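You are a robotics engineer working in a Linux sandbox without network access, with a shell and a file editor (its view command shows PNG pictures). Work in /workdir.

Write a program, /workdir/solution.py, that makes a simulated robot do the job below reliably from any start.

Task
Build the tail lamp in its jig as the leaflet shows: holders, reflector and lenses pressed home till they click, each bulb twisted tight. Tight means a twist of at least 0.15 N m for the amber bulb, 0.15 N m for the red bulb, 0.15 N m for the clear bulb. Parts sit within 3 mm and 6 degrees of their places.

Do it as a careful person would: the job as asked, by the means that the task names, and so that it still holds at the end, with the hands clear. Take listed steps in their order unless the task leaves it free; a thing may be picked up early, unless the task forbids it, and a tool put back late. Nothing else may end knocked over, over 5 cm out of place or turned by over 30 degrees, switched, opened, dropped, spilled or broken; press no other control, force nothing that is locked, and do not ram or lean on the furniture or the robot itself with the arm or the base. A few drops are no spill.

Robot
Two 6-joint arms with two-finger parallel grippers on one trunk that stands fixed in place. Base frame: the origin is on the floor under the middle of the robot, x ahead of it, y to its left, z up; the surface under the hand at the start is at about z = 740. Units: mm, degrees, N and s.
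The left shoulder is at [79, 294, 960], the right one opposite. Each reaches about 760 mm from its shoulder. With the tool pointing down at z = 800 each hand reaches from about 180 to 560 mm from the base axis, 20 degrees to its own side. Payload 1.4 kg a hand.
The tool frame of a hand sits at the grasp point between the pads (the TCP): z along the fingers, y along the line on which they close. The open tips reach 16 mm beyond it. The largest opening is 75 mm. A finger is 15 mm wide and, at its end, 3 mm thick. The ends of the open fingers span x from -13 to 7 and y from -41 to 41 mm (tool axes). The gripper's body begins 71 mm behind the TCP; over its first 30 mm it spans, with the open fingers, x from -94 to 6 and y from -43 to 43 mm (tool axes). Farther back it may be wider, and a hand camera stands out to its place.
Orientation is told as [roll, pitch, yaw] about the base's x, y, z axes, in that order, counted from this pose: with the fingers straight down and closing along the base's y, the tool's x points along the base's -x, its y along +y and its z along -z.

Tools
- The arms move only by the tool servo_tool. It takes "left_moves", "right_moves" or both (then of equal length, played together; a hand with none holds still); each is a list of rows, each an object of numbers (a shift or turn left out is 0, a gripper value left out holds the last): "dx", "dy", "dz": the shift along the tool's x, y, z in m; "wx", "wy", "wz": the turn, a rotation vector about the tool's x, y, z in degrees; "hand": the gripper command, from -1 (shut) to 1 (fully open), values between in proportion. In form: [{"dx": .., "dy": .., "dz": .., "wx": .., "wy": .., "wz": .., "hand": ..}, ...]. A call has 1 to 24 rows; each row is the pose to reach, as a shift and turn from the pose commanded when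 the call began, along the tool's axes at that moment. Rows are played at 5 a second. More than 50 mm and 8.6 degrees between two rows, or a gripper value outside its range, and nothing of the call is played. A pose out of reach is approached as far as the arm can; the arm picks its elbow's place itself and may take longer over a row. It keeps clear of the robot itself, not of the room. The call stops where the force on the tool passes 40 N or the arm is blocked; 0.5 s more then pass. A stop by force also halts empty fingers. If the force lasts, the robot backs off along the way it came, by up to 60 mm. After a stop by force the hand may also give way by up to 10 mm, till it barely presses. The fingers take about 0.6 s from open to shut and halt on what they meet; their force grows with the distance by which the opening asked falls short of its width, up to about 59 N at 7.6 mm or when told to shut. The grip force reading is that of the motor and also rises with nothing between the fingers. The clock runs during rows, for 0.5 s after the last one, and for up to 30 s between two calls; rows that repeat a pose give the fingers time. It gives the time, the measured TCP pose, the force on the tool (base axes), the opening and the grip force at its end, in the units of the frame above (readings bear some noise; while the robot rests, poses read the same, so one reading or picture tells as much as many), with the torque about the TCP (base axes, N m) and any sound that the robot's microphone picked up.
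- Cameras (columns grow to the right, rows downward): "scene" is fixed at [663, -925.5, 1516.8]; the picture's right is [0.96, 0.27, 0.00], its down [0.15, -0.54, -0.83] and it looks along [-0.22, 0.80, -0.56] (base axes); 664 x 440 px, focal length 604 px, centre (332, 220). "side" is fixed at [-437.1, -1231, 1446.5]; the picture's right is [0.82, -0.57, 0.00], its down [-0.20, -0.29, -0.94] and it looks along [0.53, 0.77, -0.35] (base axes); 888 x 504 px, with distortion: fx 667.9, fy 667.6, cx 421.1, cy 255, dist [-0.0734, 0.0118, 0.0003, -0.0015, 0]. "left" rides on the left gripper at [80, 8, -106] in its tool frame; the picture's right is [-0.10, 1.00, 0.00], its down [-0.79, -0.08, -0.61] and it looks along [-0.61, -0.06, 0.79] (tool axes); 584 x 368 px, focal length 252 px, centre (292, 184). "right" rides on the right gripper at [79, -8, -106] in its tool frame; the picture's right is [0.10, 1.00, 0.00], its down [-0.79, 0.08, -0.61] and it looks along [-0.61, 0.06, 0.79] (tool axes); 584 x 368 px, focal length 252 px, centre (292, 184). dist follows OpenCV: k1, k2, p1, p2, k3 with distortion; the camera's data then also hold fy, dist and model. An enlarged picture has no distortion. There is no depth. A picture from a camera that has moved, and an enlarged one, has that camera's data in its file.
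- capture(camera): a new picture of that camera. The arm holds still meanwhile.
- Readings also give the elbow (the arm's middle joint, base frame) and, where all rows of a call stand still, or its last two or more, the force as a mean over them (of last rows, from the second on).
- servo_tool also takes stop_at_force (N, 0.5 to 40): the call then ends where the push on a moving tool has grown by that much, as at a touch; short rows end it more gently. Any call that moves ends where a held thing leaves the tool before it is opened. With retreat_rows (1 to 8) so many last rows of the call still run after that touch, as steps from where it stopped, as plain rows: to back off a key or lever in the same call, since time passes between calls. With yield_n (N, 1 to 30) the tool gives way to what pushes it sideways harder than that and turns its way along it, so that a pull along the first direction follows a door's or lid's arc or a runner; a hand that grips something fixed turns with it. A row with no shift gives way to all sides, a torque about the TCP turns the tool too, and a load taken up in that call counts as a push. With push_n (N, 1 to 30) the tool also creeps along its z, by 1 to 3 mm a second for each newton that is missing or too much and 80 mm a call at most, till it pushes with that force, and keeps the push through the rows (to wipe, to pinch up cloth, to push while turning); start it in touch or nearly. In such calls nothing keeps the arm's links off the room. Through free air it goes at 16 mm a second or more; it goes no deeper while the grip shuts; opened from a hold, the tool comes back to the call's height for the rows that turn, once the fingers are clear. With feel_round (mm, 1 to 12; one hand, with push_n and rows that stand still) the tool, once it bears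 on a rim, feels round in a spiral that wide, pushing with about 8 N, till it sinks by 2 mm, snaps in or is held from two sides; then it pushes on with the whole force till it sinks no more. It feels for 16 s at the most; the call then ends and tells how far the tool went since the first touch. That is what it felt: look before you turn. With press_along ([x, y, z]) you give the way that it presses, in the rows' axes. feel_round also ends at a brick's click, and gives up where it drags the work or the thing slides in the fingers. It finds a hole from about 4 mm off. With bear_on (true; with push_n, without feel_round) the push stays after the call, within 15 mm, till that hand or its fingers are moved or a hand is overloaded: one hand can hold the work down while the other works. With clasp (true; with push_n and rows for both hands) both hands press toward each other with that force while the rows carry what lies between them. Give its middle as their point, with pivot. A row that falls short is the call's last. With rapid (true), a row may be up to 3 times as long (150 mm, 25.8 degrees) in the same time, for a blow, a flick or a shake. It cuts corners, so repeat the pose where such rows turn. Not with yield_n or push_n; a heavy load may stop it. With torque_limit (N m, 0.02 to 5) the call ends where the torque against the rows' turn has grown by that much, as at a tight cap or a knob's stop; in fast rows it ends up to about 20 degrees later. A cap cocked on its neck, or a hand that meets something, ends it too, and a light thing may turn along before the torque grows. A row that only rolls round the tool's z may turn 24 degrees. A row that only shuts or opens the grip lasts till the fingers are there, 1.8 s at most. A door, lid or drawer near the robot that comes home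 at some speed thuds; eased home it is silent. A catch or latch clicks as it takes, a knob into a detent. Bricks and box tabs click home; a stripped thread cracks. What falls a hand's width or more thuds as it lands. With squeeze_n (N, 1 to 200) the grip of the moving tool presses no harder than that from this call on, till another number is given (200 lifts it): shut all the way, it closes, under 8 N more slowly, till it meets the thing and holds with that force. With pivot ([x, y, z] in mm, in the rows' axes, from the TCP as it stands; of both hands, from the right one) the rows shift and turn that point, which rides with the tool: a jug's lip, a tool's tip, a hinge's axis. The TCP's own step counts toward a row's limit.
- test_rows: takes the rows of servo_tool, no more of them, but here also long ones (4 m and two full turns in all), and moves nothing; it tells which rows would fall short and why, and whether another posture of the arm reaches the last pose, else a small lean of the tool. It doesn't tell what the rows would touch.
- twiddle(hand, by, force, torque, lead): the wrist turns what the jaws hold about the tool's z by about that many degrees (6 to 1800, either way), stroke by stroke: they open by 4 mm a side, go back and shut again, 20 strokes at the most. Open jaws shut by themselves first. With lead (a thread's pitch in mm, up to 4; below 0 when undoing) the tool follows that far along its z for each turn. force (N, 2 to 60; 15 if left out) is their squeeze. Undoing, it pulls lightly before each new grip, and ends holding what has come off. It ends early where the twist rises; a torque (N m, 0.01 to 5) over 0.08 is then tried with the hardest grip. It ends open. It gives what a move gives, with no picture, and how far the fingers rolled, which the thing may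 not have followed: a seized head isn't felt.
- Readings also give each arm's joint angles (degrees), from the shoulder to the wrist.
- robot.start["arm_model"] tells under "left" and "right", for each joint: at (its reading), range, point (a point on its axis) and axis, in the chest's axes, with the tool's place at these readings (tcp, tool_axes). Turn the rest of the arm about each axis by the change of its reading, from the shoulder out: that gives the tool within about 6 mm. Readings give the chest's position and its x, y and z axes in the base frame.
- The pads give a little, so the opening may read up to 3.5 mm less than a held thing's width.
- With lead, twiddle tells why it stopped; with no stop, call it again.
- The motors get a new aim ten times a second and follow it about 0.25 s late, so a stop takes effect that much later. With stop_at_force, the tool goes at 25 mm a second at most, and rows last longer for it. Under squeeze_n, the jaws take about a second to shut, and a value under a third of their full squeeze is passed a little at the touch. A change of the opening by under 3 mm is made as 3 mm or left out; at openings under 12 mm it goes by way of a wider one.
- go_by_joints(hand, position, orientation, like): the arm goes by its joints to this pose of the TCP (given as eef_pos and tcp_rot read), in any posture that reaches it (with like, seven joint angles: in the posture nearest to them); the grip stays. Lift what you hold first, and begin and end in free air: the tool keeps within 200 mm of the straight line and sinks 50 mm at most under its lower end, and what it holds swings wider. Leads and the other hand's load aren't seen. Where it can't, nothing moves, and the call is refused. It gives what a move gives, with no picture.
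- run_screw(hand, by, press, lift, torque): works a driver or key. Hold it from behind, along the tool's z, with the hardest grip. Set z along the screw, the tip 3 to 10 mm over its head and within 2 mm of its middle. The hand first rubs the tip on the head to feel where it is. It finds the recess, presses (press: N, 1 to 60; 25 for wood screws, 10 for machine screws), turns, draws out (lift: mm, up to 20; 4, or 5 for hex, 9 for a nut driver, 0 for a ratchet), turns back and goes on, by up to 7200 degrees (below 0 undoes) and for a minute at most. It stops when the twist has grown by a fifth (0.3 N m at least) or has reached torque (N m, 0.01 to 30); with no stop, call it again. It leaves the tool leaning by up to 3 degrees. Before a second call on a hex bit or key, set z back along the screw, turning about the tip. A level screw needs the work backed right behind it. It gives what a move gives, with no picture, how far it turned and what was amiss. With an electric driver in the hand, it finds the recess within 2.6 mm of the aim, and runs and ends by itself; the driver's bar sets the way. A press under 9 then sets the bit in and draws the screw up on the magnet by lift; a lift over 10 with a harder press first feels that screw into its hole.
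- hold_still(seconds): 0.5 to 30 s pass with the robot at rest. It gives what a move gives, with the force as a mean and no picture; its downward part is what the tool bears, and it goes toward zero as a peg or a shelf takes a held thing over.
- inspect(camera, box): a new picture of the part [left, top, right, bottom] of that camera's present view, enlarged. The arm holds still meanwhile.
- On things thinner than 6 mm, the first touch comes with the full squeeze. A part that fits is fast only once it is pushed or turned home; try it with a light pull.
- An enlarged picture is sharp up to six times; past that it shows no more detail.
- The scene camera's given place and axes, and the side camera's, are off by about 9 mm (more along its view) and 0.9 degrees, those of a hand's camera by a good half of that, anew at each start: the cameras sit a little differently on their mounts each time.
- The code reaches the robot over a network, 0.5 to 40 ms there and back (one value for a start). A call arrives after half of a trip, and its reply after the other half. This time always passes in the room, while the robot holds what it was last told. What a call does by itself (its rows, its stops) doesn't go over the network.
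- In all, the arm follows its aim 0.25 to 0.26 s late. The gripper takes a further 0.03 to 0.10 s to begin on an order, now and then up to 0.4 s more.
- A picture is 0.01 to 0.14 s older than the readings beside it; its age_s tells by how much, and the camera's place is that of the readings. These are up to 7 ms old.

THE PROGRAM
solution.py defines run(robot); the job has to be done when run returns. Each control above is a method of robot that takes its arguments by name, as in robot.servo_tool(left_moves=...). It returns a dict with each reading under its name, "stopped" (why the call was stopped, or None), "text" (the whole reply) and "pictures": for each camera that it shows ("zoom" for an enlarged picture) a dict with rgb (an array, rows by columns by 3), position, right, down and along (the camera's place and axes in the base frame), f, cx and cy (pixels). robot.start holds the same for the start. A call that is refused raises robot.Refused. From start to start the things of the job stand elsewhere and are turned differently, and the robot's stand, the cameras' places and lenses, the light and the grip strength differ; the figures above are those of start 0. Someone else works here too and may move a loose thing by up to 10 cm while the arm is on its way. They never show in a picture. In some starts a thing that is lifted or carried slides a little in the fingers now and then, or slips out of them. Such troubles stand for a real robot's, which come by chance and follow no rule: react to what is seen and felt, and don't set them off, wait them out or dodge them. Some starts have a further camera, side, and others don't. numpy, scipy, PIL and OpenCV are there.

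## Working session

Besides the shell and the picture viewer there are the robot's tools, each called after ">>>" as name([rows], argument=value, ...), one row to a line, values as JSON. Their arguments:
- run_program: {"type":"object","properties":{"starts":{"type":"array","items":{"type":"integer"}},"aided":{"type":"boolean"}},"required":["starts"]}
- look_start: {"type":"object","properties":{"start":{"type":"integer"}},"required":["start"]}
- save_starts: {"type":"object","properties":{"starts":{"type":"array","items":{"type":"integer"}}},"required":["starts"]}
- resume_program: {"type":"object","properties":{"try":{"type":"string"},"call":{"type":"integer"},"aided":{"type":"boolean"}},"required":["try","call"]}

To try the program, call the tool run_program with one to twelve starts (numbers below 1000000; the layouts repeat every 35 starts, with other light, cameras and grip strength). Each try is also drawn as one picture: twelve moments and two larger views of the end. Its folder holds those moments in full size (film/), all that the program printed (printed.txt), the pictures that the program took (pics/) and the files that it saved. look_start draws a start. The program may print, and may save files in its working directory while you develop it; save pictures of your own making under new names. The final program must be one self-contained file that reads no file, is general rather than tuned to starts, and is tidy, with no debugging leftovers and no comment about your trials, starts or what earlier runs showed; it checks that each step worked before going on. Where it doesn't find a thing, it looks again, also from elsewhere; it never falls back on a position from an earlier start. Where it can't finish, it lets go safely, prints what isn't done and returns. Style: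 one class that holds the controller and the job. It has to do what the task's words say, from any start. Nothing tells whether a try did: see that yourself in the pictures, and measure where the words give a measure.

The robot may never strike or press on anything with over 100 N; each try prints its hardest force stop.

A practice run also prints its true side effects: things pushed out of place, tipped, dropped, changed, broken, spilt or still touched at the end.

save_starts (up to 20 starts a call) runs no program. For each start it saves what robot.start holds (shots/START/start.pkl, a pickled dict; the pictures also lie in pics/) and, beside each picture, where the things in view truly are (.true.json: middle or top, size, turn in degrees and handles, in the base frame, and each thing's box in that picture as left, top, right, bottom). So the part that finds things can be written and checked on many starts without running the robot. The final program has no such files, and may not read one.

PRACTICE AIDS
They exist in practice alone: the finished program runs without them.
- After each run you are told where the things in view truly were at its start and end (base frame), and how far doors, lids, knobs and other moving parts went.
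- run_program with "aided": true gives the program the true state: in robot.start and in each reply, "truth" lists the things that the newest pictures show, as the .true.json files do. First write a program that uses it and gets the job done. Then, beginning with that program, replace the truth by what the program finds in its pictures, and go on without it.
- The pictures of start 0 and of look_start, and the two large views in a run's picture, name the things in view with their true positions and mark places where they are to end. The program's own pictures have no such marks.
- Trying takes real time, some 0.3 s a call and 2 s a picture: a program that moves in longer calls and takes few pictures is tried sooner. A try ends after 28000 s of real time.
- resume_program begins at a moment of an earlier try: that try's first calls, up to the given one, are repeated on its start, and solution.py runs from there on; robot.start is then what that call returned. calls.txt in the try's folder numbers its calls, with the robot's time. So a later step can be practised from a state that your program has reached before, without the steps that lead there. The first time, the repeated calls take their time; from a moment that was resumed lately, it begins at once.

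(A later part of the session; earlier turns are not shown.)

```bash
cd /workdir/runs; awk '/#82 /,/#99 /' 044_start58/log.txt | cut -c1-210
```

```text
  #82 t118 l2 stop12 at[548.5   4.2 806.7] F[ 1.6 -0.9 -1.5] M0.02 w57.7 g54 
  #83 t120 l3 stop12 at[547.5   3.6 784.6] F[ 0.  -0.1 -1.2] M-0.03 w57.7 g55 
 refit housing q0.00 found0.68 col0.00 n459 d[-0.2  2.5  0.5] rot[-0.2 -0.2 -0.1] #84 true[548.0, -3.0, 781.0] tilt1 mine[547.5  -1.2 777.7]
 refit jig q0.00 found1.00 col0.00 n66 d[-2.1 -0.3 -0.3] rot[-0.7 -0.3  0.7] #84 
 lineup housing est[ 1.2 -0.8 18.7] tilt0  #84
  #85 t121 l2 stop12 at[546.9   5.6 777.1] F[ 0.8 -1.2 -1.1] M-0.07 w57.7 g55 
  #86 t122 l2 stop12 at[548.    3.9 780.1] F[ 3.5 -0.9 -2.1] M-0.02 w57.7 g55 
  #87 t124 l5 stop10 at[548.5  -5.3 768.5] F[-2.8  2.7  3.6] M-0.08 w57.7 g55 
 lower left8.1 housing
  #88 t126 l1 sque200 at[548.5  -6.2 770. ] F[ 0.2  0.4 -0.4] M0.0 w69.7 g0 
  #89 t127 l2  at[547.   -0.9 807.5] F[ 0.8  0.1 -2. ] M-0.05 w69.7 g0 
= insert housing -> True #89 t127
  #91 t130 l12  at[509.9  22.3 866.3] F[ 1.6 -0.2  0.9] M0.0 w74.8 g0 
 refit jig q0.34 found0.93 col0.37 n446 d[-1.2 -0.4 -1.3] rot[-0.7 -0.3 -0. ] #92 
 refit housing q0.23 found0.34 col0.67 n735 d[-0.5 -1.   2.3] rot[ 1.  -1.6 -0.1] #92 true[549.0, -13.0, 766.0] tilt3 mine[546.8  -0.8 760.5]
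 refit housing q0.24 found0.35 col0.66 n733 d[0.7 2.7 1.2] rot[-0.1 -1.3 -0.5] #92 true[549.0, -13.0, 766.0] tilt3 mine[548.    3.  759.4]
= sight_seated housing -> None #92 t130
  #94 t132 l7  at[522.9  40.5 859.6] F[-0.8  0.4  0.2] M-0.02 w74.8 g0 
 refit jig q0.17 found0.86 col0.20 n329 d[ 0.6  1.6 -1.8] rot[-1. -1. -0.] #95 
 refit housing q0.28 found0.42 col0.67 n702 d[ 1.  -2.4  3.3] rot[ 0.5 -1.2  0.6] #95 true[549.0, -13.0, 766.0] tilt3 mine[550.1  -0.  760.9]
 refit housing q0.28 found0.43 col0.66 n691 d[1.4 1.1 2. ] rot[ 1.  -0.6  0.9] #95 true[549.0, -13.0, 766.0] tilt3 mine[550.4   3.4 759.7]
= sight_seated housing -> None #95 t132
  #97 t135 l11  at[499.4   5.  858.5] F[ 2.5 -1.3  0.9] M-0.01 w74.8 g0 
 refit jig q0.39 found0.89 col0.44 n659 d[-0.9 -1.1 -0.3] rot[-0.4 -0.1 -0. ] #98 
 refit housing q0.24 found0.36 col0.65 n755 d[ 0.8 -0.3  2.6] rot[ 4.7  0.3 -0.6] #98 true[549.0, -13.0, 766.0] tilt3 mine[548.3  -0.8 761.8]
 refit housing q0.39 found0.48 col0.82 n747 d[  1.9 -11.2   3. ] rot[ 4.4 -3.6 -1.7] #98 true[549.0, -13.0, 766.0] tilt3 mine[549.4 -11.7 762.2]
= sight_seated housing -> None #98 t135
= check_housing  -> False #98 t135
= install housing -> False #98 t135
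= left_standing housing -> False #98 t135
= clear_jig  -> True #98 t135
 plan housing left lean-36 cost2.9 final=True skew0 to[548.3   6.5 767.1]
  #100 t140 l16  at[494.1  32.1 883.9] F[ 2.7 -1.4  0.4] M0.04 w74.8 g0 
 accept housing True q0.63 at[549.3 -11.1 766.3] tilt3 err[0.3 1.9 0.3] ttilt3 #101
= locate housing -> True #101 t140
 plan housing left lean-36 cost3.6 final=True skew0 to[548.3   6.5 767.1]
  #103 t145 l16  at[548.6  -4.3 835.1] F[-4.1  1.9  0.6] M0.06 w74.8 g0 
 refit housing q0.61 found0.80 col0.76 n505 d[ 1.3  1.1 -2.9] rot[-0.2 -3.6 -0.3] #104 true[549.0, -13.0, 766.0] tilt3 mine[550.6 -10.  763.4]
  #105 t148 l9 stop12 at[550.9  -4.  799.5] F[-0.2 -1.4 -0.1] M0.04 w68.7 g0 
  #106 t150 l7 stop10 at[551.3  -4.5 770. ] F[ 1.5 -0.5  0.6] M-0.01 w68.7 g0 
 lower left-0.5 None
  #107 t151 l1 sque50.0 at[550.9  -3.9 768.9] F[-4.5  2.1  0.3] M0.06 w57.7 g55 
  #108 t152 l3  at[551.6  -4.5 826.9] F[ 0.5  0.1 -1.9] M0.0 w57.7 g55 
= pick housing -> True #108 t152
  #110 t153 l4  at[547.7   6.8 805.8] F[-0.8  0.6  0.5] M0.0 w57.7 g55 
 refit housing q0.00 found0.73 col0.00 n462 d[-0.1  2.  -0.4] rot[-0.3 -0.7  0.2] #111 true[546.0, -1.0, 803.0] tilt1 mine[547.1   2.5 799.6]
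 refit jig None #111 
 refit jig None #112 
 lineup housing est[-0.8  2.6 40. ] tilt1  #112
  #113 t155 l2 stop12 at[548.    5.1 805. ] F[-3.3  1.3 -1.1] M-0.05 w57.7 g55 
  #114 t156 l3 stop12 at[548.1   4.6 783.3] F[ 0.1 -0.6  0.2] M0.0 w57.7 g55 
 refit housing q0.00 found0.69 col0.00 n461 d[-0.1  2.2 -0.3] rot[-0.1 -0.6  0.2] #115 true[549.0, -1.0, 780.0] tilt2 mine[547.7   0.4 776.7]
 refit jig q0.00 found1.00 col0.00 n64 d[-2.4 -0.1 -0.4] rot[-0.7 -0.3  0.6] #115 
 lineup housing est[ 2.   0.7 17.9] tilt0  #115
  #116 t158 l2 stop12 at[547.2   4.8 778. ] F[-3.2  0.6 -0.1] M0.0 w57.7 g55 
  #117 t160 l5 stop10 at[547.7   4.5 763.1] F[-2.2  5.   3.7] M-0.19 w57.7 g56 
 lower left3.2 housing
  #118 t160 l1 sque200 at[549.4   4.5 763.1] F[2.7 2.8 7.2] M-0.15 w69.6 g0 
  #119 t161 l2  at[549.1   2.8 805.1] F[ 0.5 -0.2 -0.7] M0.0 w69.7 g0 
= insert housing -> True #119 t161
  #121 t164 l12  at[509.5  22.3 862. ] F[ 2.9 -1.8  0.1] M-0.01 w74.8 g0 
 refit jig q0.34 found0.95 col0.36 n459 d[-0.4 -0.3 -0.2] rot[-0.5 -0.4  0. ] #122 
 refit housing q0.68 found0.79 col0.86 n729 d[ 0.1 -0.5  0.7] rot[-0.1 -0.1  0.3] #122 true[549.0, 0.0, 760.0] tilt0 mine[548.1  -0.2 760. ]
= sight_seated housing -> [ 0.6  0.1  0.7 -0.1 -0.1  0.3] #122 t164
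= check_housing  -> True #122 t164
= install housing -> True #122 t164
= left_standing green holder -> False #122 t164
 plan green holder right lean-108 cost16.1 final=False skew0 to[369.2 -56.2 764.8]
  #124 t170 l18  at[262.6 329.  996.5] F[ 0.6 -0.4  1.1] M-0.01 w74.8 g0 
  #126 t174 r16  at[621.  -92.  835.3] F[-3.3 -0.6  0. ] M0.02 w75.0 g0 
 accept green holder True q0.80 at[662.9 -78.  753. ] tilt1 err[ 0.9 -2.  -2. ] ttilt0 #127
= locate green holder -> True #127 t174
 plan green holder right lean-42 cost3.9 final=True skew0 to[542.1  82.9 788.3]
  #129 t176 r4  at[657.5 -81.7 833.6] F[-2.5  0.2  0.6] M0.0 w75.0 g0 
 refit green holder q0.85 found0.89 col0.95 n149 d[-0.2  1.1 -0.3] rot[-0.1  0.8 -0.2] #130 true[662.0, -76.0, 755.0] tilt0 mine[662.7 -76.9 752.7]
  #131 t178 r4 stop12 at[657.1 -79.6 802.3] F[-1.2 -0.5  1.2] M0.05 w37.0 g0 
  #132 t180 r8 stop10 at[656.9 -79.5 772.5] F[-2.2 -1.6  0.1] M-0.02 w37.0 g0 
 lower left-0.1 None
  #133 t181 r1 sque50.0 at[658.9 -78.8 773. ] F[1.2 0.7 3.1] M-0.02 w24.4 g55 
  #134 t182 r3  at[658.8 -79.4 831.6] F[-0.1 -0.3 -1. ] M-0.02 w24.4 g55 
= pick green holder -> True #134 t182
  #136 t185 r10  at[541.6  84.  829.1] F[-0.3 -0.5  0.5] M0.02 w24.4 g56 
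 refit green holder q0.85 found0.89 col0.95 n121 d[ 1.5  1.3 -0.3] rot[ 0.6  2.  -0. ] #137 true[545.0, 87.0, 810.0] tilt1 mine[547.1  87.4 808.9]
 refit jig q0.00 found0.91 col0.00 n547 d[ 0.6 -0.8 -0.5] rot[ 0.3  0.4 -0.4] #137 
 lineup green holder est[-2.4  1.9 40.1] tilt2 err[ 1.2  0.9 -1.6] ttilt1 #137
  #138 t186 r2 stop12 at[544.8  81.8 828.8] F[-2.3 -2.2  0.7] M0.0 w24.4 g55 
  #139 t187 r3 stop12 at[544.6  81.3 805.6] F[-0.2  0.7  1. ] M-0.03 w24.4 g55 
 refit green holder q0.76 found0.83 col0.92 n117 d[-0.1  0.2  0.1] rot[ 0.2  0.8 -0. ] #140 true[548.0, 85.0, 786.0] tilt2 mine[547.7  84.  785.5]
  #141 t189 r3  at[543.6  82.1 835.2] F[ 2.1  1.1 -1. ] M-0.02 w24.4 g55 
 refit green holder q0.92 found0.96 col0.96 n123 d[ 0.4  0.6 -0.1] rot[ 0.3  1.1 -0. ] #142 true[547.0, 84.0, 814.0] tilt2 mine[547.1  85.2 815.2]
 refit green holder q0.91 found0.95 col0.96 n122 d[-0.2 -0.1  0.1] rot[-0. -0. -0.] #142 true[547.0, 84.0, 814.0] tilt2 mine[547.1  85.2 815.2]
  #143 t191 r4 stop12 at[544.9  82.  807.7] F[-0.4  0.3  1.3] M-0.02 w24.4 g55 
 refit jig q0.00 found0.87 col0.00 n355 d[-0.  -1.4 -0.9] rot[ 0.3  0.4 -0.4] #143 
 lineup green holder est[-0.7 -0.5 19.3] tilt1 err[-0.   0.5 -0.4] ttilt2 #143
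  #144 t192 r2 stop12 at[545.2  81.2 802.7] F[ 2.5  1.8 -0.6] M0.01 w24.4 g55 
  #145 t194 r4 stop10 at[550.9  85.2 798.7] F[-3.6 -3.4  6.4] M0.04 w24.4 g55 
 lower left10.2 green holder
  #146 t195 r3 stop12 at[545.4  80.8 804.6] F[-0.1  0.5 -1. ] M-0.02 w24.4 g55 
 refit green holder q0.75 found0.80 col0.94 n115 d[-0.2  0.2  0.1] rot[ 0.4  0.7 -0. ] #147 true[551.0, 81.0, 783.0] tilt1 mine[549.2  83.2 784.8]
  #148 t196 r3  at[545.9  81.  836.2] F[ 0.2 -0.7 -1.7] M0.01 w24.4 g55 
 refit green holder q0.91 found0.95 col0.96 n121 d[ 0.6  0.7 -0.1] rot[ 0.2  0.8 -0. ] #149 true[551.0, 82.0, 815.0] tilt1 mine[550.4  84.2 816.3]
 refit green holder q0.91 found0.95 col0.96 n121 d[ 0.5  0.3 -0.1] rot[-0.3  0.  -0. ] #149 true[551.0, 82.0, 815.0] tilt1 mine[550.4  84.2 816.3]
  #150 t199 r4 stop12 at[545.2  81.2 806. ] F[-1.  -0.2  0.4] M-0.01 w24.4 g55 
 refit jig q0.00 found0.75 col0.00 n376 d[-0.1  2.3  1.8] rot[ 0.8  0.3 -0. ] #150 
 lineup green holder est[ 1.  -5.2 15.2] tilt1 err[-0.4 -0.2 -2.5] ttilt1 #150
  #151 t200 r2 stop12 at[545.   86.4 806.8] F[-2.2 -2.2  0.1] M0.01 w24.4 g55 
  #152 t201 r4 stop10 at[543.9  85.5 795.6] F[-2.1 -1.5  4.3] M0.02 w24.4 g55 
 lower left4.4 green holder
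  #153 t202 r2  at[542.4  85.5 794.4] F[0.8 0.9 4.9] M0.03 w24.4 g55 
  #154 t203 r2  at[542.4  84.5 788.7] F[-2.3 -2.5 12.3] M-0.03 w24.4 g55 
  #155 t204 r2  at[541.8  83.4 783. ] F[-3.6 -4.3 18.2] M0.02 w24.4 g55 heard: snap
  #156 t205 r3  at[544.3  85.2 788.3] F[-1.6 -2.4  4. ] M0.1 w24.4 g55 
  #157 t206 r1 sque200 at[545.4  85.9 788.7] F[-0.1  0.8  0.1] M0.0 w30.2 g0 
  #158 t207 r2  at[547.2  87.4 833.2] F[-0.2 -0.2 -0.4] M0.01 w30.2 g0 
= insert green holder -> True #158 t207
  #160 t209 r6  at[503.5 -30.4 846.7] F[ 3.   2.  -0.7] M-0.03 w74.8 g0 
 refit jig q0.39 found0.96 col0.41 n434 d[-0.6  2.1  0.7] rot[-0.2  0.7  0.2] #161 
 refit housing q0.66 found0.78 col0.85 n584 d[0.6 0.8 0.8] rot[0.2 0.2 0.2] #161 true[550.0, 1.0, 760.0] tilt0 mine[548.3   3.3 761. ]
= sight_seated housing -> [-0.8  0.6  0.8  0.2  0.2  0.2] #161 t209
= check_housing  -> True #161 t209
= install green holder -> True #161 t209
= left_standing blue holder -> False #161 t209
 plan blue holder right lean-30 cost2.0 final=True skew0 to[543.4  23.6 789.3]
  #163 t212 r12  at[ 424.4 -337.6  853.9] F[-0.9 -0.2 -0.1] M-0.02 w74.8 g0 
 accept blue holder True q0.83 at[ 396.9 -336.7  765.4] tilt0 err[-3.1 -1.7  0.4] ttilt0 #164
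 accept yellow holder True q0.80 at[ 339.2 -336.7  755.7] tilt0 err[-2.8 -1.7  0.7] ttilt0 #164
= locate blue holder -> True #164 t212
 plan blue holder right lean-30 cost2.0 final=True skew0 to[543.4  23.6 789.3]
  #166 t216 r11  at[ 392.7 -338.9  847.5] F[ 2.  -0.1 -0.5] M0.02 w74.8 g0 
 refit blue holder q0.87 found0.95 col0.92 n137 d[ 3.6 -2.6 -0.6] rot[-0.2  0.6 -0. ] #167 true[400.0, -335.0, 765.0] tilt0 mine[ 400.5 -339.3  764.7]
  #168 t218 r4 stop12 at[ 395.6 -342.1  814.8] F[ 0.4 -0.2  0.5] M-0.03 w36.8 g0 
  #169 t220 r8 stop10 at[ 396.2 -342.7  785.5] F[ 1.  -0.2  1.7] M-0.05 w36.8 g0 
 lower left0.1 None
  #170 t221 r1 sque50.0 at[ 396.5 -342.2  785.7] F[ 0.4 -0.4  4.5] M0.0 w24.4 g55 
  #171 t222 r3  at[ 399.6 -342.5  846.1] F[-0.2  0.1 -1.4] M-0.02 w24.4 g55 
= pick blue holder -> True #171 t222
  #173 t227 r22  at[543.7  23.5 830.8] F[0.2 0.1 0.7] M-0.01 w24.4 g55 
 refit blue holder q0.71 found0.82 col0.86 n134 d[-0.7 -0.1 -1.7] rot[ 0.5 -0.2  0. ] #174 true[548.0, 26.0, 810.0] tilt1 mine[547.9  24.9 808.6]
  #175 t230 r8  at[544.1  22.6 860.1] F[-0.1 -0.3 -1. ] M-0.04 w24.4 g55 
 refit blue holder q0.87 found0.93 col0.93 n312 d[-1.1 -0.2 -1.5] rot[ 0.7  0.1 -0. ] #176 true[548.0, 25.0, 837.0] tilt2 mine[548.2  23.8 837.8]
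 refit blue holder q0.87 found0.93 col0.93 n313 d[-0.2 -0.1  0.2] rot[ 0.1  1.  -0. ] #176 true[548.0, 25.0, 837.0] tilt2 mine[548.2  23.8 837.8]
  #177 t232 r4 stop12 at[543.   24.6 831.6] F[ 0.5  0.2 -0.3] M-0.02 w24.4 g55 
 refit jig q0.69 found0.81 col0.85 n845 d[ 0.6 -1.1 -0. ] rot[ 0.3  0.1 -0.3] #177 
 lineup blue holder est[-2.6  2.  40.5] tilt0 err[ 0.3  0.  -1.2] ttilt1 #177
  #178 t233 r2 stop12 at[544.2  23.6 829. ] F[ 1.5  0.4 -0.9] M-0.02 w24.4 g54 
  #179 t235 r3 stop12 at[544.7  24.4 809.6] F[-1.3 -0.4  0.2] M-0.02 w24.4 g55 
 refit blue holder q0.77 found0.87 col0.88 n310 d[-1.6 -0.3 -1.3] rot[ 0.7 -0.4 -0. ] #180 true[549.0, 27.0, 789.0] tilt1 mine[548.3  25.8 787.5]
 refit jig q0.69 found0.80 col0.86 n614 d[ 0.7 -1.1 -0.8] rot[ 0.3  0.3 -0. ] #180 
 lineup blue holder est[-1.3  1.7 19.6] tilt0 err[-0.4 -0.3 -1.1] ttilt1 #180
  #181 t236 r2 stop12 at[546.1  22.3 804.5] F[ 0.  -1.   0.1] M-0.03 w24.4 g56 
  #182 t237 r4 stop10 at[545.4  22.3 794.7] F[-2.9 -1.3  6.3] M-0.02 w24.4 g55 
 lower left4.6 blue holder
  #183 t238 r2  at[544.4  21.8 793.2] F[-2.3 -1.5  6.2] M-0.02 w24.4 g55 
  #184 t239 r2  at[544.   21.6 786.6] F[-4.1 -2.  13.2] M0.0 w24.4 g55 heard: snap
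  #185 t240 r2  at[545.5  21.8 789.7] F[-3.2 -1.7  5.2] M-0.06 w24.4 g55 
  #186 t241 r2  at[546.1  22.4 792. ] F[ 2.6  2.2 -0.2] M-0.08 w24.4 g55 
  #187 t242 r1 sque200 at[546.   22.8 792.4] F[ 2.3  3.2 -0.3] M0.03 w30.2 g0 
  #188 t243 r2  at[548.9  24.  835. ] F[ 0.4  0.2 -0.2] M-0.02 w30.2 g0 
= insert blue holder -> True #188 t243
  #190 t245 r7  at[503.3 -29.5 845.6] F[ 1.5  0.9 -0.5] M-0.01 w75.0 g0 
 refit jig q0.39 found0.95 col0.41 n438 d[ 1.2 -0.1  0.9] rot[-0.2  0.7 -0.1] #191 
 refit housing q0.62 found0.74 col0.84 n588 d[0.5 0.7 0.8] rot[0.1 0.1 0.2] #191 true[550.0, 1.0, 760.0] tilt0 mine[550.1   1.1 761.3]
= sight_seated housing -> [-0.8  0.6  0.8  0.1  0.1  0.2] #191 t245
= check_housing  -> True #191 t245
= install blue holder -> True #191 t245
= left_standing yellow holder -> False #191 t245
 plan yellow holder right lean-24 cost1.3 final=True skew0 to[544.3 -37.  789.4]
  #193 t249 r13  at[ 365.4 -341.5  845.2] F[ 2.5 -0.6 -0.5] M-0.01 w75.0 g0 
 accept yellow holder True q0.77 at[ 339.4 -336.7  755.7] tilt0 err[-2.6 -1.7  0.7] ttilt0 #194
= locate yellow holder -> True #194 t249
 plan yellow holder right lean-24 cost1.3 final=True skew0 to[544.3 -37.  789.4]
  #196 t252 r11  at[ 336.  -340.2  837.5] F[ 0.8 -0.3 -0.5] M-0.07 w75.0 g0 
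 refit yellow holder q0.91 found0.96 col0.95 n130 d[ 3.  -2.3 -0.7] rot[-0.5  0.5  0.3] #197 true[342.0, -335.0, 755.0] tilt0 mine[ 342.4 -339.   755. ]
  #198 t254 r4 stop12 at[ 339.1 -341.7  806.4] F[0.6 0.1 1.4] M-0.04 w37.0 g0 
  #199 t256 r8 stop10 at[ 338.5 -342.2  775.3] F[0.4 0.  1. ] M-0.01 w37.0 g0 
 lower left-0.6 None
  #200 t257 r1 sque50.0 at[ 338.7 -342.1  775.3] F[-0.2  0.3  0.7] M-0.02 w23.9 g54 
  #201 t258 r3  at[ 342.2 -343.6  835.4] F[-0.2  0.3  0. ] M-0.03 w23.9 g55 
= pick yellow holder -> True #201 t258
  #203 t263 r22  at[542.3 -36.6 827.2] F[-1.5 -0.4 -0.4] M0.01 w23.9 g55 
 refit yellow holder q0.75 found0.87 col0.86 n285 d[-1.1  0.3 -1.1] rot[ 0.2 -0.5 -0. ] #204 true[547.0, -36.0, 807.0] tilt1 mine[546.1 -36.3 805.8]
 refit jig q0.63 found0.74 col0.86 n889 d[-0.1 -0.3 -0.1] rot[-0.1  0.4 -0.1] #204 
 lineup yellow holder est[-3.   1.1 37.8] tilt1 err[ 0.2  0.1 -0.9] ttilt1 #204
  #205 t265 r2 stop12 at[547.9 -36.7 832.6] F[-1.2 -0.2 -0.8] M-0.05 w23.9 g55 
  #206 t266 r2 stop12 at[542.9 -39.5 826.8] F[ 2.6  2.3 -0.8] M0.0 w23.9 g55 
  #207 t267 r2 stop12 at[545.  -37.6 830. ] F[-2.5 -2.1 -0.2] M0.05 w23.9 g55 
  #208 t268 r3 stop12 at[545.3 -36.9 810.2] F[-0.9  0.2  1.3] M-0.01 w23.9 g55 
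 refit yellow holder q0.76 found0.86 col0.88 n287 d[-1.6  0.2 -0.8] rot[ 0.2 -0.5 -0. ] #209 true[550.0, -36.0, 791.0] tilt0 mine[548.7 -36.4 789.4]
 refit jig q0.65 found0.74 col0.87 n653 d[-0.2 -0.6 -0.7] rot[-0.3  0.5 -0.1] #209 
 lineup yellow holder est[-0.2  1.2 21.8] tilt0 err[-0.1  0.2 -0.9] ttilt0 #209
  #210 t270 r2 stop12 at[545.6 -38.3 802.2] F[0.3 0.6 0. ] M0.0 w23.9 g55 
< truncated lines 192-979 >
...#808 t1087 l13  at[265.6 329.3 995.3] F[ 1.2  0.7 -0.1] M-0.03 w16.9 g0 
  #810 t1090 r15  at[548.  -42.4 870.3] F[-0.6 -0.7  0.5] M-0.01 w16.9 g0 
 refit jig q0.67 found0.78 col0.86 n1185 d[ 2.1 -1.7 -0.8] rot[-0.3  0.3  0.1] #811 
  #812 t1093 r3 stop12 at[543.9 -40.9 841. ] F[2.1 0.4 1.4] M-0.01 w16.9 g0 
  #813 t1094 r6 stop10 at[545.2 -40.2 830.4] F[-2.7 -1.2  0.8] M-0.03 w16.9 g0 stopped in row 6 (right hand): FORCE
  #814 t1096 r4 stop10 at[545.5 -39.6 829.4] F[-2.6 -1.1  4.2] M0.02 w16.9 g0 stopped in row 4 (right hand): FORCE
 lower left9.9 None
  #815 t1097 r2  at[544.7 -40.1 826.5] F[-1.8  0.6 15.1] M-0.01 w16.9 g0 
  #816 t1098 r2  at[544.3 -40.6 825.2] F[-2.8  0.  21.6] M-0.03 w16.9 g0 
  #817 t1099 r2  at[543.3 -40.  823.7] F[-4.4 -0.9 24.3] M-0.03 w16.9 g0 
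  #818 t1100 r2  at[541.  -40.6 820.5] F[-3.5 -0.8 28.1] M-0.01 w16.9 g0 
  #819 t1102 r9  at[544.  -39.8 880.9] F[-2.2 -0.9 -0.1] M-0.04 w16.9 g0 
= push_home yellow holder -> True #819 t1102
  #821 t1105 r11  at[540.9 -93.5 831.5] F[2.7 0.6 0.9] M0.02 w16.9 g0 
 refit jig q0.62 found0.75 col0.83 n1207 d[ 1.  -1.1 -0.2] rot[-0.1  0.2 -0.2] #822 
  #823 t1107 r3 stop12 at[542.3 -93.8 808.6] F[ 0.1 -0.1  0.7] M0.01 w16.9 g0 
  #824 t1109 r6 stop10 at[542.  -94.  794.8] F[-1.7 -0.2  6.5] M-0.04 w16.9 g0 stopped in row 6 (right hand): FORCE
  #825 t1111 r4 stop10 at[541.8 -93.7 794.5] F[-2.6 -0.6  6.5] M-0.01 w16.9 g0 stopped in row 4 (right hand): FORCE
 lower left11.1 None
  #826 t1112 r2  at[540.9 -94.2 792.1] F[-3.4 -1.6 13.1] M-0.01 w16.9 g0 
  #827 t1112 r2  at[540.1 -94.2 790.5] F[-2.3 -1.2 22.1] M0.0 w16.9 g0 
  #828 t1113 r2  at[539.  -94.8 788.6] F[-3.1 -1.7 24.3] M0.02 w16.9 g0 
  #829 t1114 r2  at[537.1 -95.4 785.4] F[-3.8 -0.9 28. ] M-0.01 w16.9 g0 
  #830 t1116 r4  at[543.5 -92.5 846. ] F[-0.4  0.  -0.8] M0.03 w16.9 g0 
= push_home reflector -> True #830 t1116
= secure  -> None #830 t1116
= left_standing red lens -> False #830 t1116
 plan red lens left lean-36 cost6.4 final=True skew0 to[548.4  30.7 808.9]
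  #832 t1119 r12  at[ 265.3 -329.7  994.5] F[ 0.7 -0.4  0.2] M-0.04 w16.9 g0 
  #834 t1123 l19  at[381.2 -52.6 843.7] F[-2.5  2.6 -0.6] M-0.01 w75.0 g0 
 wayup q0.97 z[0. 0. 1.] -> q0.97 z[0. 0. 1.] rings0.57
 accept red lens True q0.97 at[385.6 -45.  768.1] tilt1 err[-1.4  1.   0.1] ttilt0 #835
= locate red lens -> True #835 t1123
 plan red lens left lean-36 cost6.3 final=True skew0 to[548.4  30.7 808.9]
  #837 t1126 l10  at[387.2 -39.  843.7] F[ 1.1 -2.  -0.1] M0.03 w75.0 g0 
 refit red lens q0.98 found0.98 col1.00 n246 d[ 3.1 -2.   1.5] rot[-2.3  0.7  0. ] #838 true[387.0, -46.0, 768.0] tilt0 mine[388.8 -47.  769.5]
  #839 t1128 l4 stop12 at[387.9 -40.1 813.7] F[ 0.2  0.1 -0.1] M0.0 w67.1 g0 
  #840 t1130 l7 stop10 at[388.1 -40.3 784.8] F[-0.2 -0.3  1.3] M-0.01 w67.1 g0 
 lower left0.6 None
  #841 t1132 l1 sque50.0 at[388.1 -40.4 784.7] F[-0.1  0.6  4. ] M0.03 w55.2 g55 
  #842 t1133 l3  at[390.  -40.5 843.9] F[-0.8 -0.5 -1.8] M0.03 w55.2 g55 
= pick red lens -> True #842 t1133
  #844 t1137 l19  at[547.2  31.9 879. ] F[-2.7  1.  -0.9] M-0.01 w55.2 g55 
 refit red lens q0.58 found0.83 col0.71 n181 d[-0.1  1.9 -1.5] rot[ 0.  -0.1  0.5] #845 true[544.0, 24.0, 866.0] tilt2 mine[546.5  27.4 861.8]
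 refit jig q0.63 found0.91 col0.69 n201 d[ 2.3  0.6 -2.5] rot[-1.  -1.5  0.1] #845 
 lineup red lens est[-4.5  1.3 71.4] tilt0 err[ 1.4  1.3 -0.8] ttilt2 #845
  #846 t1140 l10 stop12 at[552.3  31.4 880.2] F[-3.9  1.   0.2] M-0.04 w55.2 g54 
  #847 t1145 l14 stop12 at[552.   30.1 820.3] F[0.  0.5 0.3] M0.02 w55.2 g55 
 refit red lens q0.23 found0.88 col0.26 n94 d[-0.3 -2.  -1.3] rot[ 1.8  0.1 -0.1] #848 true[550.0, 22.0, 807.0] tilt1 mine[551.1  21.2 803.7]
 refit jig q0.76 found0.88 col0.86 n155 d[ 2.2  0.9 -3.4] rot[-0.8 -0.8  0.8] #848 
 lineup red lens est[ 0.5 -4.6 13.7] tilt1 err[ 0.4 -2.6  0.5] ttilt1 #848
  #849 t1147 l7 stop12 at[550.9  35.1 814.1] F[ 1.9 -1.  -0.1] M-0.01 w55.2 g55 
  #850 t1148 l4 stop10 at[550.7  33.2 807.3] F[0.6 1.3 6.6] M-0.03 w55.2 g55 
 lower left5.7 red lens
  #851 t1149 l2  at[550.1  33.7 806.9] F[ 1.3 -0.4  8.7] M-0.01 w55.2 g55 
  #852 t1150 l2  at[549.9  33.8 805.1] F[-0.7 -0.7 14.2] M0.05 w55.2 g55 
  #853 t1151 l2  at[549.3  34.2 803. ] F[-3.2  0.6 18.9] M-0.01 w55.2 g54 
  #854 t1152 l2  at[547.4  35.8 800.3] F[-1.6  0.9 24.5] M0.0 w55.2 g55 
  #855 t1153 l2  at[545.8  35.2 797.2] F[-1.2  1.6 26.8] M-0.01 w55.2 g54 
  #856 t1156 l4 stop12 at[549.4  33.5 817.3] F[ 0.9  0.3 -1.4] M0.0 w55.2 g55 
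 refit red lens q0.16 found0.88 col0.18 n91 d[-0.1 -1.6 -1.8] rot[-0.7  0.   0. ] #857 true[548.0, 26.0, 803.0] tilt2 mine[548.6  24.2 800.5]
 refit jig q0.55 found0.76 col0.72 n143 d[ 2.3 -0.1 -1.8] rot[-0.4 -0.7  0.8] #857 
 lineup red lens est[-1.7 -0.3  8.8] tilt4 err[-0.8 -1.3 -0.4] ttilt2 #857
  #858 t1158 l2 stop12 at[551.9  34.  819. ] F[-4.2  1.3 -0.4] M-0.03 w55.2 g55 
  #859 t1159 l4 stop10 at[552.2  32.6 814.5] F[-1.9  1.5  1.9] M-0.04 w55.2 g55 stopped in row 4 (left hand): FORCE
  #860 t1160 l3 stop10 at[553.6  31.7 814.9] F[-2.6  1.6 -0.4] M-0.01 w55.2 g55 stopped in row 3 (left hand): FORCE
 lower left9.8 red lens
  #861 t1161 l2 stop12 at[549.   34.1 817.8] F[ 3.6 -1.1 -0.7] M0.04 w55.2 g54 
 refit red lens q0.17 found0.88 col0.20 n90 d[-0.4 -0.5 -2. ] rot[-0.4  0.2  0. ] #862 true[548.0, 29.0, 803.0] tilt3 mine[548.2  27.  800.3]
 refit jig q0.65 found0.84 col0.78 n150 d[ 0.8 -1.  -1.7] rot[-0.6 -0.8  0.4] #862 
 lineup red lens est[-1.   3.2  8.5] tilt1 err[-0.1 -0.8 -0.7] ttilt3 #862
  #863 t1163 l2 stop12 at[550.5  34.  817.6] F[ 2.4 -0.9  0.1] M0.01 w55.2 g55 
  #864 t1164 l4 stop10 at[550.1  29.9 808.2] F[1.5 1.2 6.6] M0.02 w55.2 g55 
 lower left3.9 red lens
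  #865 t1165 l2  at[549.4  31.  807.6] F[ 3.2 -0.9  6.9] M0.0 w55.2 g55 
  #866 t1166 l2  at[549.1  31.6 805.2] F[ 0.1  0.8 14.5] M0.04 w55.2 g55 
  #867 t1167 l2  at[548.5  32.  803. ] F[-2.1  2.7 15.8] M0.09 w55.2 g55 heard: snap
  #868 t1168 l2  at[549.8  30.2 807.8] F[-0.1  1.7  1.8] M0.09 w55.2 g55 
  #869 t1169 l1 sque200 at[549.   31.9 805.8] F[ 2.7 -1.6  0.4] M0.01 w62.2 g0 
  #870 t1170 l2  at[550.9  31.2 852.6] F[-0.9  1.2 -1.1] M0.01 w62.2 g0 
= insert red lens -> True #870 t1170
  #872 t1174 l18  at[508.5  22.6 862.6] F[ 3.4 -1.8  0.7] M-0.05 w75.0 g0 
 refit jig q0.30 found0.95 col0.32 n339 d[-0.4  0.1 -0.2] rot[-0.3 -0.4  0. ] #873 
 refit housing q0.68 found0.86 col0.78 n588 d[0.9 0.1 0.4] rot[ 0.8 -0.6 -0.1] #873 true[550.0, 0.0, 760.0] tilt0 mine[548.9   0.9 759.7]
= sight_seated housing -> [ 0.   1.   0.4  0.8 -0.6 -0.1] #873 t1174
= check_housing  -> True #873 t1174
= install red lens -> True #873 t1174
= left_standing clear lens -> False #873 t1174
 plan clear lens left lean-12 cost9.8 final=False skew0 to[379.3 -45.2 785.5]
  #875 t1180 l23  at[459.4 141.2 841. ] F[-3.7  2.   0.2] M0.0 w75.0 g0 
 wayup q0.97 z[-0.  0.  1.] -> q0.97 z[-0.  0.  1.] rings0.47
 accept clear lens True q0.97 at[408.6 167.2 765.4] tilt1 err[-6.4  0.2 -2.6] ttilt0 #876
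 plan clear lens left lean0 cost9.1 final=False skew0 to[380.9 -44.8 786. ]
  #878 t1183 l11  at[425.5 156.9 834.1] F[ 2.3 -0.8 -0.2] M0.01 w75.0 g0 
 wayup q0.93 z[-0.  0.  1.] -> q0.93 z[-0.  0.  1.] rings0.51
 accept clear lens True q0.93 at[410.1 168.  767.8] tilt1 err[-4.9  1.  -0.2] ttilt0 #879
= locate clear lens -> True #879 t1183
 plan clear lens left lean0 cost9.1 final=False skew0 to[380.9 -44.8 786. ]
  #881 t1186 l9  at[409.7 169.7 846.1] F[ 1.8 -0.3 -0.1] M0.02 w75.0 g0 
 refit clear lens q0.67 found0.87 col0.76 n294 d[2.8 0.7 0.7] rot[-0.4  0.3 -0. ] #882 true[415.0, 167.0, 768.0] tilt0 mine[412.9 168.7 768.5]
  #883 t1188 l4 stop12 at[412.3 169.3 816.6] F[ 0.1 -0.3  0.1] M0.01 w67.1 g0 
  #884 t1190 l7 stop10 at[411.9 169.6 786.6] F[ 0.4 -0.3  1.4] M0.02 w67.1 g0 
 lower left0.8 None
  #885 t1191 l1 sque50.0 at[412.3 169.9 786.4] F[-2.7  0.5  2.4] M0.01 w55.3 g55 
  #886 t1192 l3  at[414.3 168.7 844.9] F[-0.3  1.2 -1.9] M0.01 w55.3 g55 
= pick clear lens -> True #886 t1192
  #888 t1197 l19  at[379.5 -44.1 845.2] F[ 0.1 -0.1  0.6] M-0.01 w55.3 g54 
 refit clear lens q0.74 found0.85 col0.87 n203 d[-2.1 -1.1 -0.2] rot[0.9 0.8 0.1] #889 true[381.0, -43.0, 825.0] tilt1 mine[377.7 -45.1 826.7]
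  #890 t1200 l5 stop12 at[382.5 -44.5 800.8] F[ 0.3 -0.8 -0.6] M0.01 w55.3 g55 
  #891 t1201 l5 stop7 at[383.4 -44.5 789. ] F[-0.3 -0.2  3. ] M0.02 w55.3 g54 stopped in row 5 (left hand): FORCE
  #892 t1202 l3 stop7 at[383.2 -44.1 787.7] F[0.  1.5 8.2] M0.01 w55.3 g55 
 lower left5.2 clear lens
  #893 t1203 l2  at[383.5 -44.  789.5] F[ 1.2 -0.3  0.1] M0.01 w55.3 g55 
  #894 t1204 l1 sque200 at[383.1 -43.6 789.8] F[-1.3  0.7 -0.9] M0.01 w67.3 g0 
  #895 t1205 l2  at[385.  -45.7 831.5] F[ 0.3 -0.3 -2.2] M0.01 w67.3 g0 
= set_down clear lens -> None #895 t1205
 plan clear lens right lean24 cost4.1 final=True skew0 to[549.  -39.3 811.2]
  #897 t1209 l16  at[263.7 328.3 996. ] F[0.9 0.4 0.7] M0.0 w67.3 g0 
  #899 t1212 r14  at[387.7 -48.  861.5] F[-1.8 -1.6  0.7] M0.03 w75.0 g0 
 wayup q0.93 z[-0. -0.  1.] -> q0.93 z[-0. -0.  1.] rings0.56
 accept clear lens True q0.93 at[384.8 -44.1 767.9] tilt1 err[-1.2 -1.1 -0.1] ttilt0 #900
= locate clear lens -> True #900 t1212
 plan clear lens right lean24 cost4.1 final=True skew0 to[549.  -39.3 811.2]
  #902 t1217 r19  at[385.8 -45.8 845.4] F[ 1.3 -0.6  0. ] M-0.01 w75.0 g0 
 refit clear lens q0.89 found0.92 col0.97 n294 d[1.9 0.9 0.4] rot[ 1.5 -0.1 -0.1] #903 true[386.0, -43.0, 768.0] tilt0 mine[386.7 -43.2 768.3]
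  #904 t1219 r4 stop12 at[386.6 -45.1 815.1] F[ 0.1 -0.3  1.4] M0.0 w67.1 g0 
  #905 t1221 r8 stop10 at[386.7 -45.5 786. ] F[-1.1  1.1  0.6] M-0.01 w67.1 g0 
 lower left0.4 None
  #906 t1223 r1 sque50.0 at[387.9 -45.1 785.5] F[-1.4 -0.4  2.4] M0.02 w55.2 g55 
  #907 t1224 r3  at[387.8 -45.4 845.5] F[ 0.2 -0.7 -1.8] M-0.05 w55.2 g55 
= pick clear lens -> True #907 t1224
  #909 t1228 r17  at[547.8 -39.8 881.9] F[-3.3  0.  -0.2] M0.01 w55.2 g55 
 refit clear lens q0.85 found0.86 col0.98 n204 d[ 0.4  0.1 -0. ] rot[-0.7  0.3  0.5] #910 true[546.0, -36.0, 866.0] tilt1 mine[547.7 -37.2 865.2]
 refit jig q0.60 found1.00 col0.60 n214 d[ 0.4 -1.3  0. ] rot[-0.7 -0.4 -0. ] #910 
 lineup clear lens est[-1.8  0.3 70.5] tilt1 err[ 2.4 -1.7 -1.7] ttilt1 #910
  #911 t1229 r2 stop12 at[550.8 -36.8 883.1] F[ 1.2 -0.4  0.3] M0.02 w55.2 g55 
  #912 t1232 r6 stop12 at[550.5 -37.  823. ] F[-3.  -1.5 -0.5] M0.02 w55.2 g55 
 refit clear lens q0.75 found0.80 col0.93 n203 d[0.3 0.5 0.1] rot[1.5 0.2 0.5] #913 true[550.0, -34.0, 807.0] tilt1 mine[550.5 -34.  806.1]
 refit jig q0.58 found0.94 col0.62 n325 d[ 0.5 -0.4 -0.7] rot[-0.8 -0.3  0.1] #913 
 lineup clear lens est[ 0.4  2.9 12.6] tilt2 err[ 0.6 -1.1 -0.6] ttilt1 #913
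  #914 t1234 r2 stop12 at[550.1 -35.7 819.9] F[-3.9 -1.  -0.8] M0.01 w55.2 g55 
  #915 t1235 r4 stop10 at[549.5 -35.  811.5] F[-1.6 -2.6  5. ] M0.0 w55.2 g55 
 lower left5.7 clear lens
  #916 t1236 r2  at[549.1 -36.5 810.2] F[-1.3 -0.9  5.7] M-0.01 w55.2 g55 
  #917 t1237 r2  at[548.6 -36.4 808. ] F[-1.5 -4.2 14.3] M-0.08 w55.2 g55 
  #918 t1238 r2  at[548.1 -37.1 806.6] F[-2.3 -4.1 18.2] M-0.06 w55.2 g55 
  #919 t1239 r2  at[547.5 -37.3 804.6] F[-2.6 -5.2 22.9] M-0.15 w55.2 g55 
  #920 t1240 r2  at[545.9 -38.3 801.4] F[-2.6 -5.6 26.4] M-0.18 w55.2 g55 
  #921 t1243 r4 stop12 at[548.5 -35.9 822. ] F[ 0.6  0.  -0.6] M0.02 w55.2 g55 
 refit clear lens q0.86 found0.92 col0.93 n192 d[0.4 0.2 0.3] rot[-0.7  0.5  0.5] #922 true[549.0, -36.0, 804.0] tilt3 mine[548.7 -33.8 805.1]
 refit jig q0.60 found0.96 col0.62 n334 d[-0.3  2.3  1.3] rot[-0.6 -0.5  0.3] #922 
 lineup clear lens est[-0.7  0.1  9.7] tilt3 err[ 0.5 -0.9 -0.5] ttilt3 #922
  #923 t1245 r2 stop12 at[549.2 -33.6 820.7] F[ 2.8  1.2 -1. ] M0.02 w55.2 g55 
  #924 t1246 r4 stop10 at[549.5 -32.2 815.3] F[-2.1 -3.7  6.9] M0.05 w55.2 g55 
 lower left8.0 clear lens
  #925 t1247 r2  at[549.5 -33.6 814.7] F[-1.6 -1.   4.2] M0.07 w55.2 g55 
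  #926 t1248 r2  at[548.9 -33.7 812.6] F[-4.1 -3.3 13.8] M-0.1 w55.2 g55 
  #927 t1249 r2  at[548.5 -34.2 811.3] F[-2.8 -3.3 18.6] M-0.08 w55.2 g55 
  #928 t1250 r2  at[547.4 -34.5 809.3] F[-2.8 -2.3 22. ] M-0.08 w55.2 g55 
  #929 t1251 r2  at[545.6 -34.8 805.7] F[-3.4 -4.3 26.6] M-0.02 w55.2 g55 
  #930 t1252 r2  at[544.1 -35.7 801. ] F[-4.5 -3.4 30.1] M-0.1 w55.2 g56 
  #931 t1252 r2  at[543.3 -35.4 798.9] F[-3.3 -5.5 36.7] M0.09 w55.2 g55 
  #932 t1257 r4 stop12 at[550.2 -32.2 825.1] F[ 0.2  0.5 -1.1] M-0.02 w55.2 g55 
 refit clear lens q0.82 found0.89 col0.92 n118 d[0.2 0.8 1.1] rot[ 0.5 -0.1  0.6] #933 true[550.0, -32.0, 807.0] tilt2 mine[549.9 -28.6 809.5]
 refit jig q0.59 found0.95 col0.62 n305 d[-0.3  1.8  1.8] rot[-0.7 -0.2  0.4] #933 
 lineup clear lens est[ 0.7  6.1 13.3] tilt2 err[0.9 1.1 0.1] ttilt2 #933
  #934 t1258 r2 stop12 at[550.7 -36.3 821. ] F[-2.9 -0.3  0.8] M0.03 w55.2 g55 
  #935 t1260 r4 stop10 at[549.5 -34.9 811.5] F[ 1.9 -3.2  7.4] M-0.05 w55.2 g55 
 lower left4.7 clear lens
  #936 t1261 r2  at[548.9 -36.2 810.6] F[-2.   0.2  5.7] M-0.05 w55.2 g55 
  #937 t1262 r2  at[548.4 -36.4 808.4] F[ 0.  -2.3 14. ] M0.03 w55.2 g55 
  #938 t1262 r2  at[548.  -37.  806.9] F[-1.  -3.7 18.9] M-0.07 w55.2 g55 
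  #939 t1263 r2  at[547.6 -37.  805.6] F[-2.4 -4.6 21.9] M-0.11 w55.2 g54 
  #940 t1264 r2  at[545.6 -37.7 802.9] F[-2.7 -5.9 25.4] M-0.06 w55.2 g55 
  #941 t1268 r4 stop12 at[549.1 -37.7 823.5] F[ 0.3 -0.4 -0.6] M-0.01 w55.2 g54 
 refit clear lens q0.84 found0.89 col0.94 n208 d[ 0.4 -0.3  0.6] rot[-3.4  0.1  0.4] #942 true[548.0, -37.0, 806.0] tilt5 mine[549.1 -36.  807.1]
 refit jig q0.61 found0.97 col0.62 n342 d[0.6 0.6 1.4] rot[-0.6 -0.4  0.2] #942 
 lineup clear lens est[-0.8 -0.2 11.3] tilt5 err[ 1.4 -0.2 -0.9] ttilt5 #942
  #943 t1269 r2 stop12 at[550.1 -41.9 820.2] F[ 3.6  0.2 -0.8] M0.05 w55.2 g54 
  #944 t1270 r4 stop10 at[550.3 -40.4 811. ] F[-4.  -2.5  2.2] M-0.02 w55.2 g55 
 lower left3.3 clear lens
  #945 t1272 r2  at[549.6 -41.4 809.9] F[3.  0.3 7.4] M0.02 w55.2 g55 
  #946 t1272 r2  at[549.3 -40.9 807.6] F[-2.2 -1.1 12.3] M0.0 w55.2 g55 
  #947 t1273 r2  at[547.9 -41.1 805.6] F[-1.3 -0.6 20.3] M-0.3 w55.2 g55 heard: snap
  #948 t1274 r2  at[550.3 -40.4 813. ] F[-3.   0.2 -2.6] M-0.06 w55.2 g55 
  #949 t1275 r1 sque200 at[549.2 -39.6 811.9] F[ 2.   1.3 -0.2] M-0.03 w62.2 g0 
  #950 t1276 r2  at[553.2 -39.  855.3] F[ 0.4  0.9 -0.3] M-0.02 w62.2 g0 
= insert clear lens -> True #950 t1276
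  #952 t1281 r21  at[481.7 -44.8 869. ] F[ 1.7  0.9 -0.7] M0.0 w75.0 g0 
 refit jig q0.43 found0.99 col0.43 n403 d[0.6 1.5 1.3] rot[-0.2  0.5 -0. ] #953 
 refit housing q0.60 found0.86 col0.69 n523 d[1.4 0.  0.1] rot[1.  0.1 0.2] #953 true[550.0, 0.0, 760.0] tilt0 mine[550.4   2.  760.8]
= sight_seated housing -> [-0.   1.6  0.1  1.   0.1  0.2] #953 t1281
= check_housing  -> True #953 t1281
= install clear lens -> True #953 t1281
  #955 t1283 l2  at[262.4 328.4 994.8] F[-0.4 -0.2  0.4] M0.03 w67.3 g0 
  #957 t1286 r13  at[ 266.4 -331.   994.9] F[0.6 0.2 1.3] M0.0 w75.0 g0 
```

```bash
cd /workdir; ls; ls dev; ls runs | tail -30; wc -l src/*.py 2>/dev/null || ls dev/src
```

```text
dev
pics
runs
shots
solution.py
src
src_bak1
src_bak2
src_bak3
src_bak4
src_bak5
src_bak6
start0
__pycache__
abscal.py
abscal2.py
build.py
calres.py
casev.py
colstat.py
devtools.py
ed.py
evalclose.py
evalfind.py
evalline.py
evalplan.py
fallback_041.py
final.sh
fingercal.py
fr.py
fr2.py
fr3.py
fr4.py
full.py
geo.py
harness.py
jigcal.py
jigs.pkl
job.py
kfit.py
kin.py
leafchk.py
lensset.py
list.py
log.txt
misses.py
mont.py
partcal.py
presses.py
recal.py
res.py
res.sh
shapefit.py
showcase.py
sm.sh
steps.py
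truej.py
040_start26
040_start27
040_start28
040_start29
040_start30
040_start31
040_start32
040_start33
040_start34
041_start30
041_start32
041_start33
042_start39
042_start43
042_start45
042_start49
042_start52
042_start58
042_start63
042_start68
043_start25
043_start39
043_start49
043_start63
044_start44
044_start45
044_start46
044_start58
044_start60
044_start63
   513 src/10_geometry.py
   140 src/15_things.py
   196 src/20_arms.py
   241 src/30_sight.py
   108 src/40_room.py
   120 src/45_plan.py
   148 src/50_survey.py
   189 src/60_handling.py
   214 src/70_seating.py
   122 src/80_job.py
  1991 total
```

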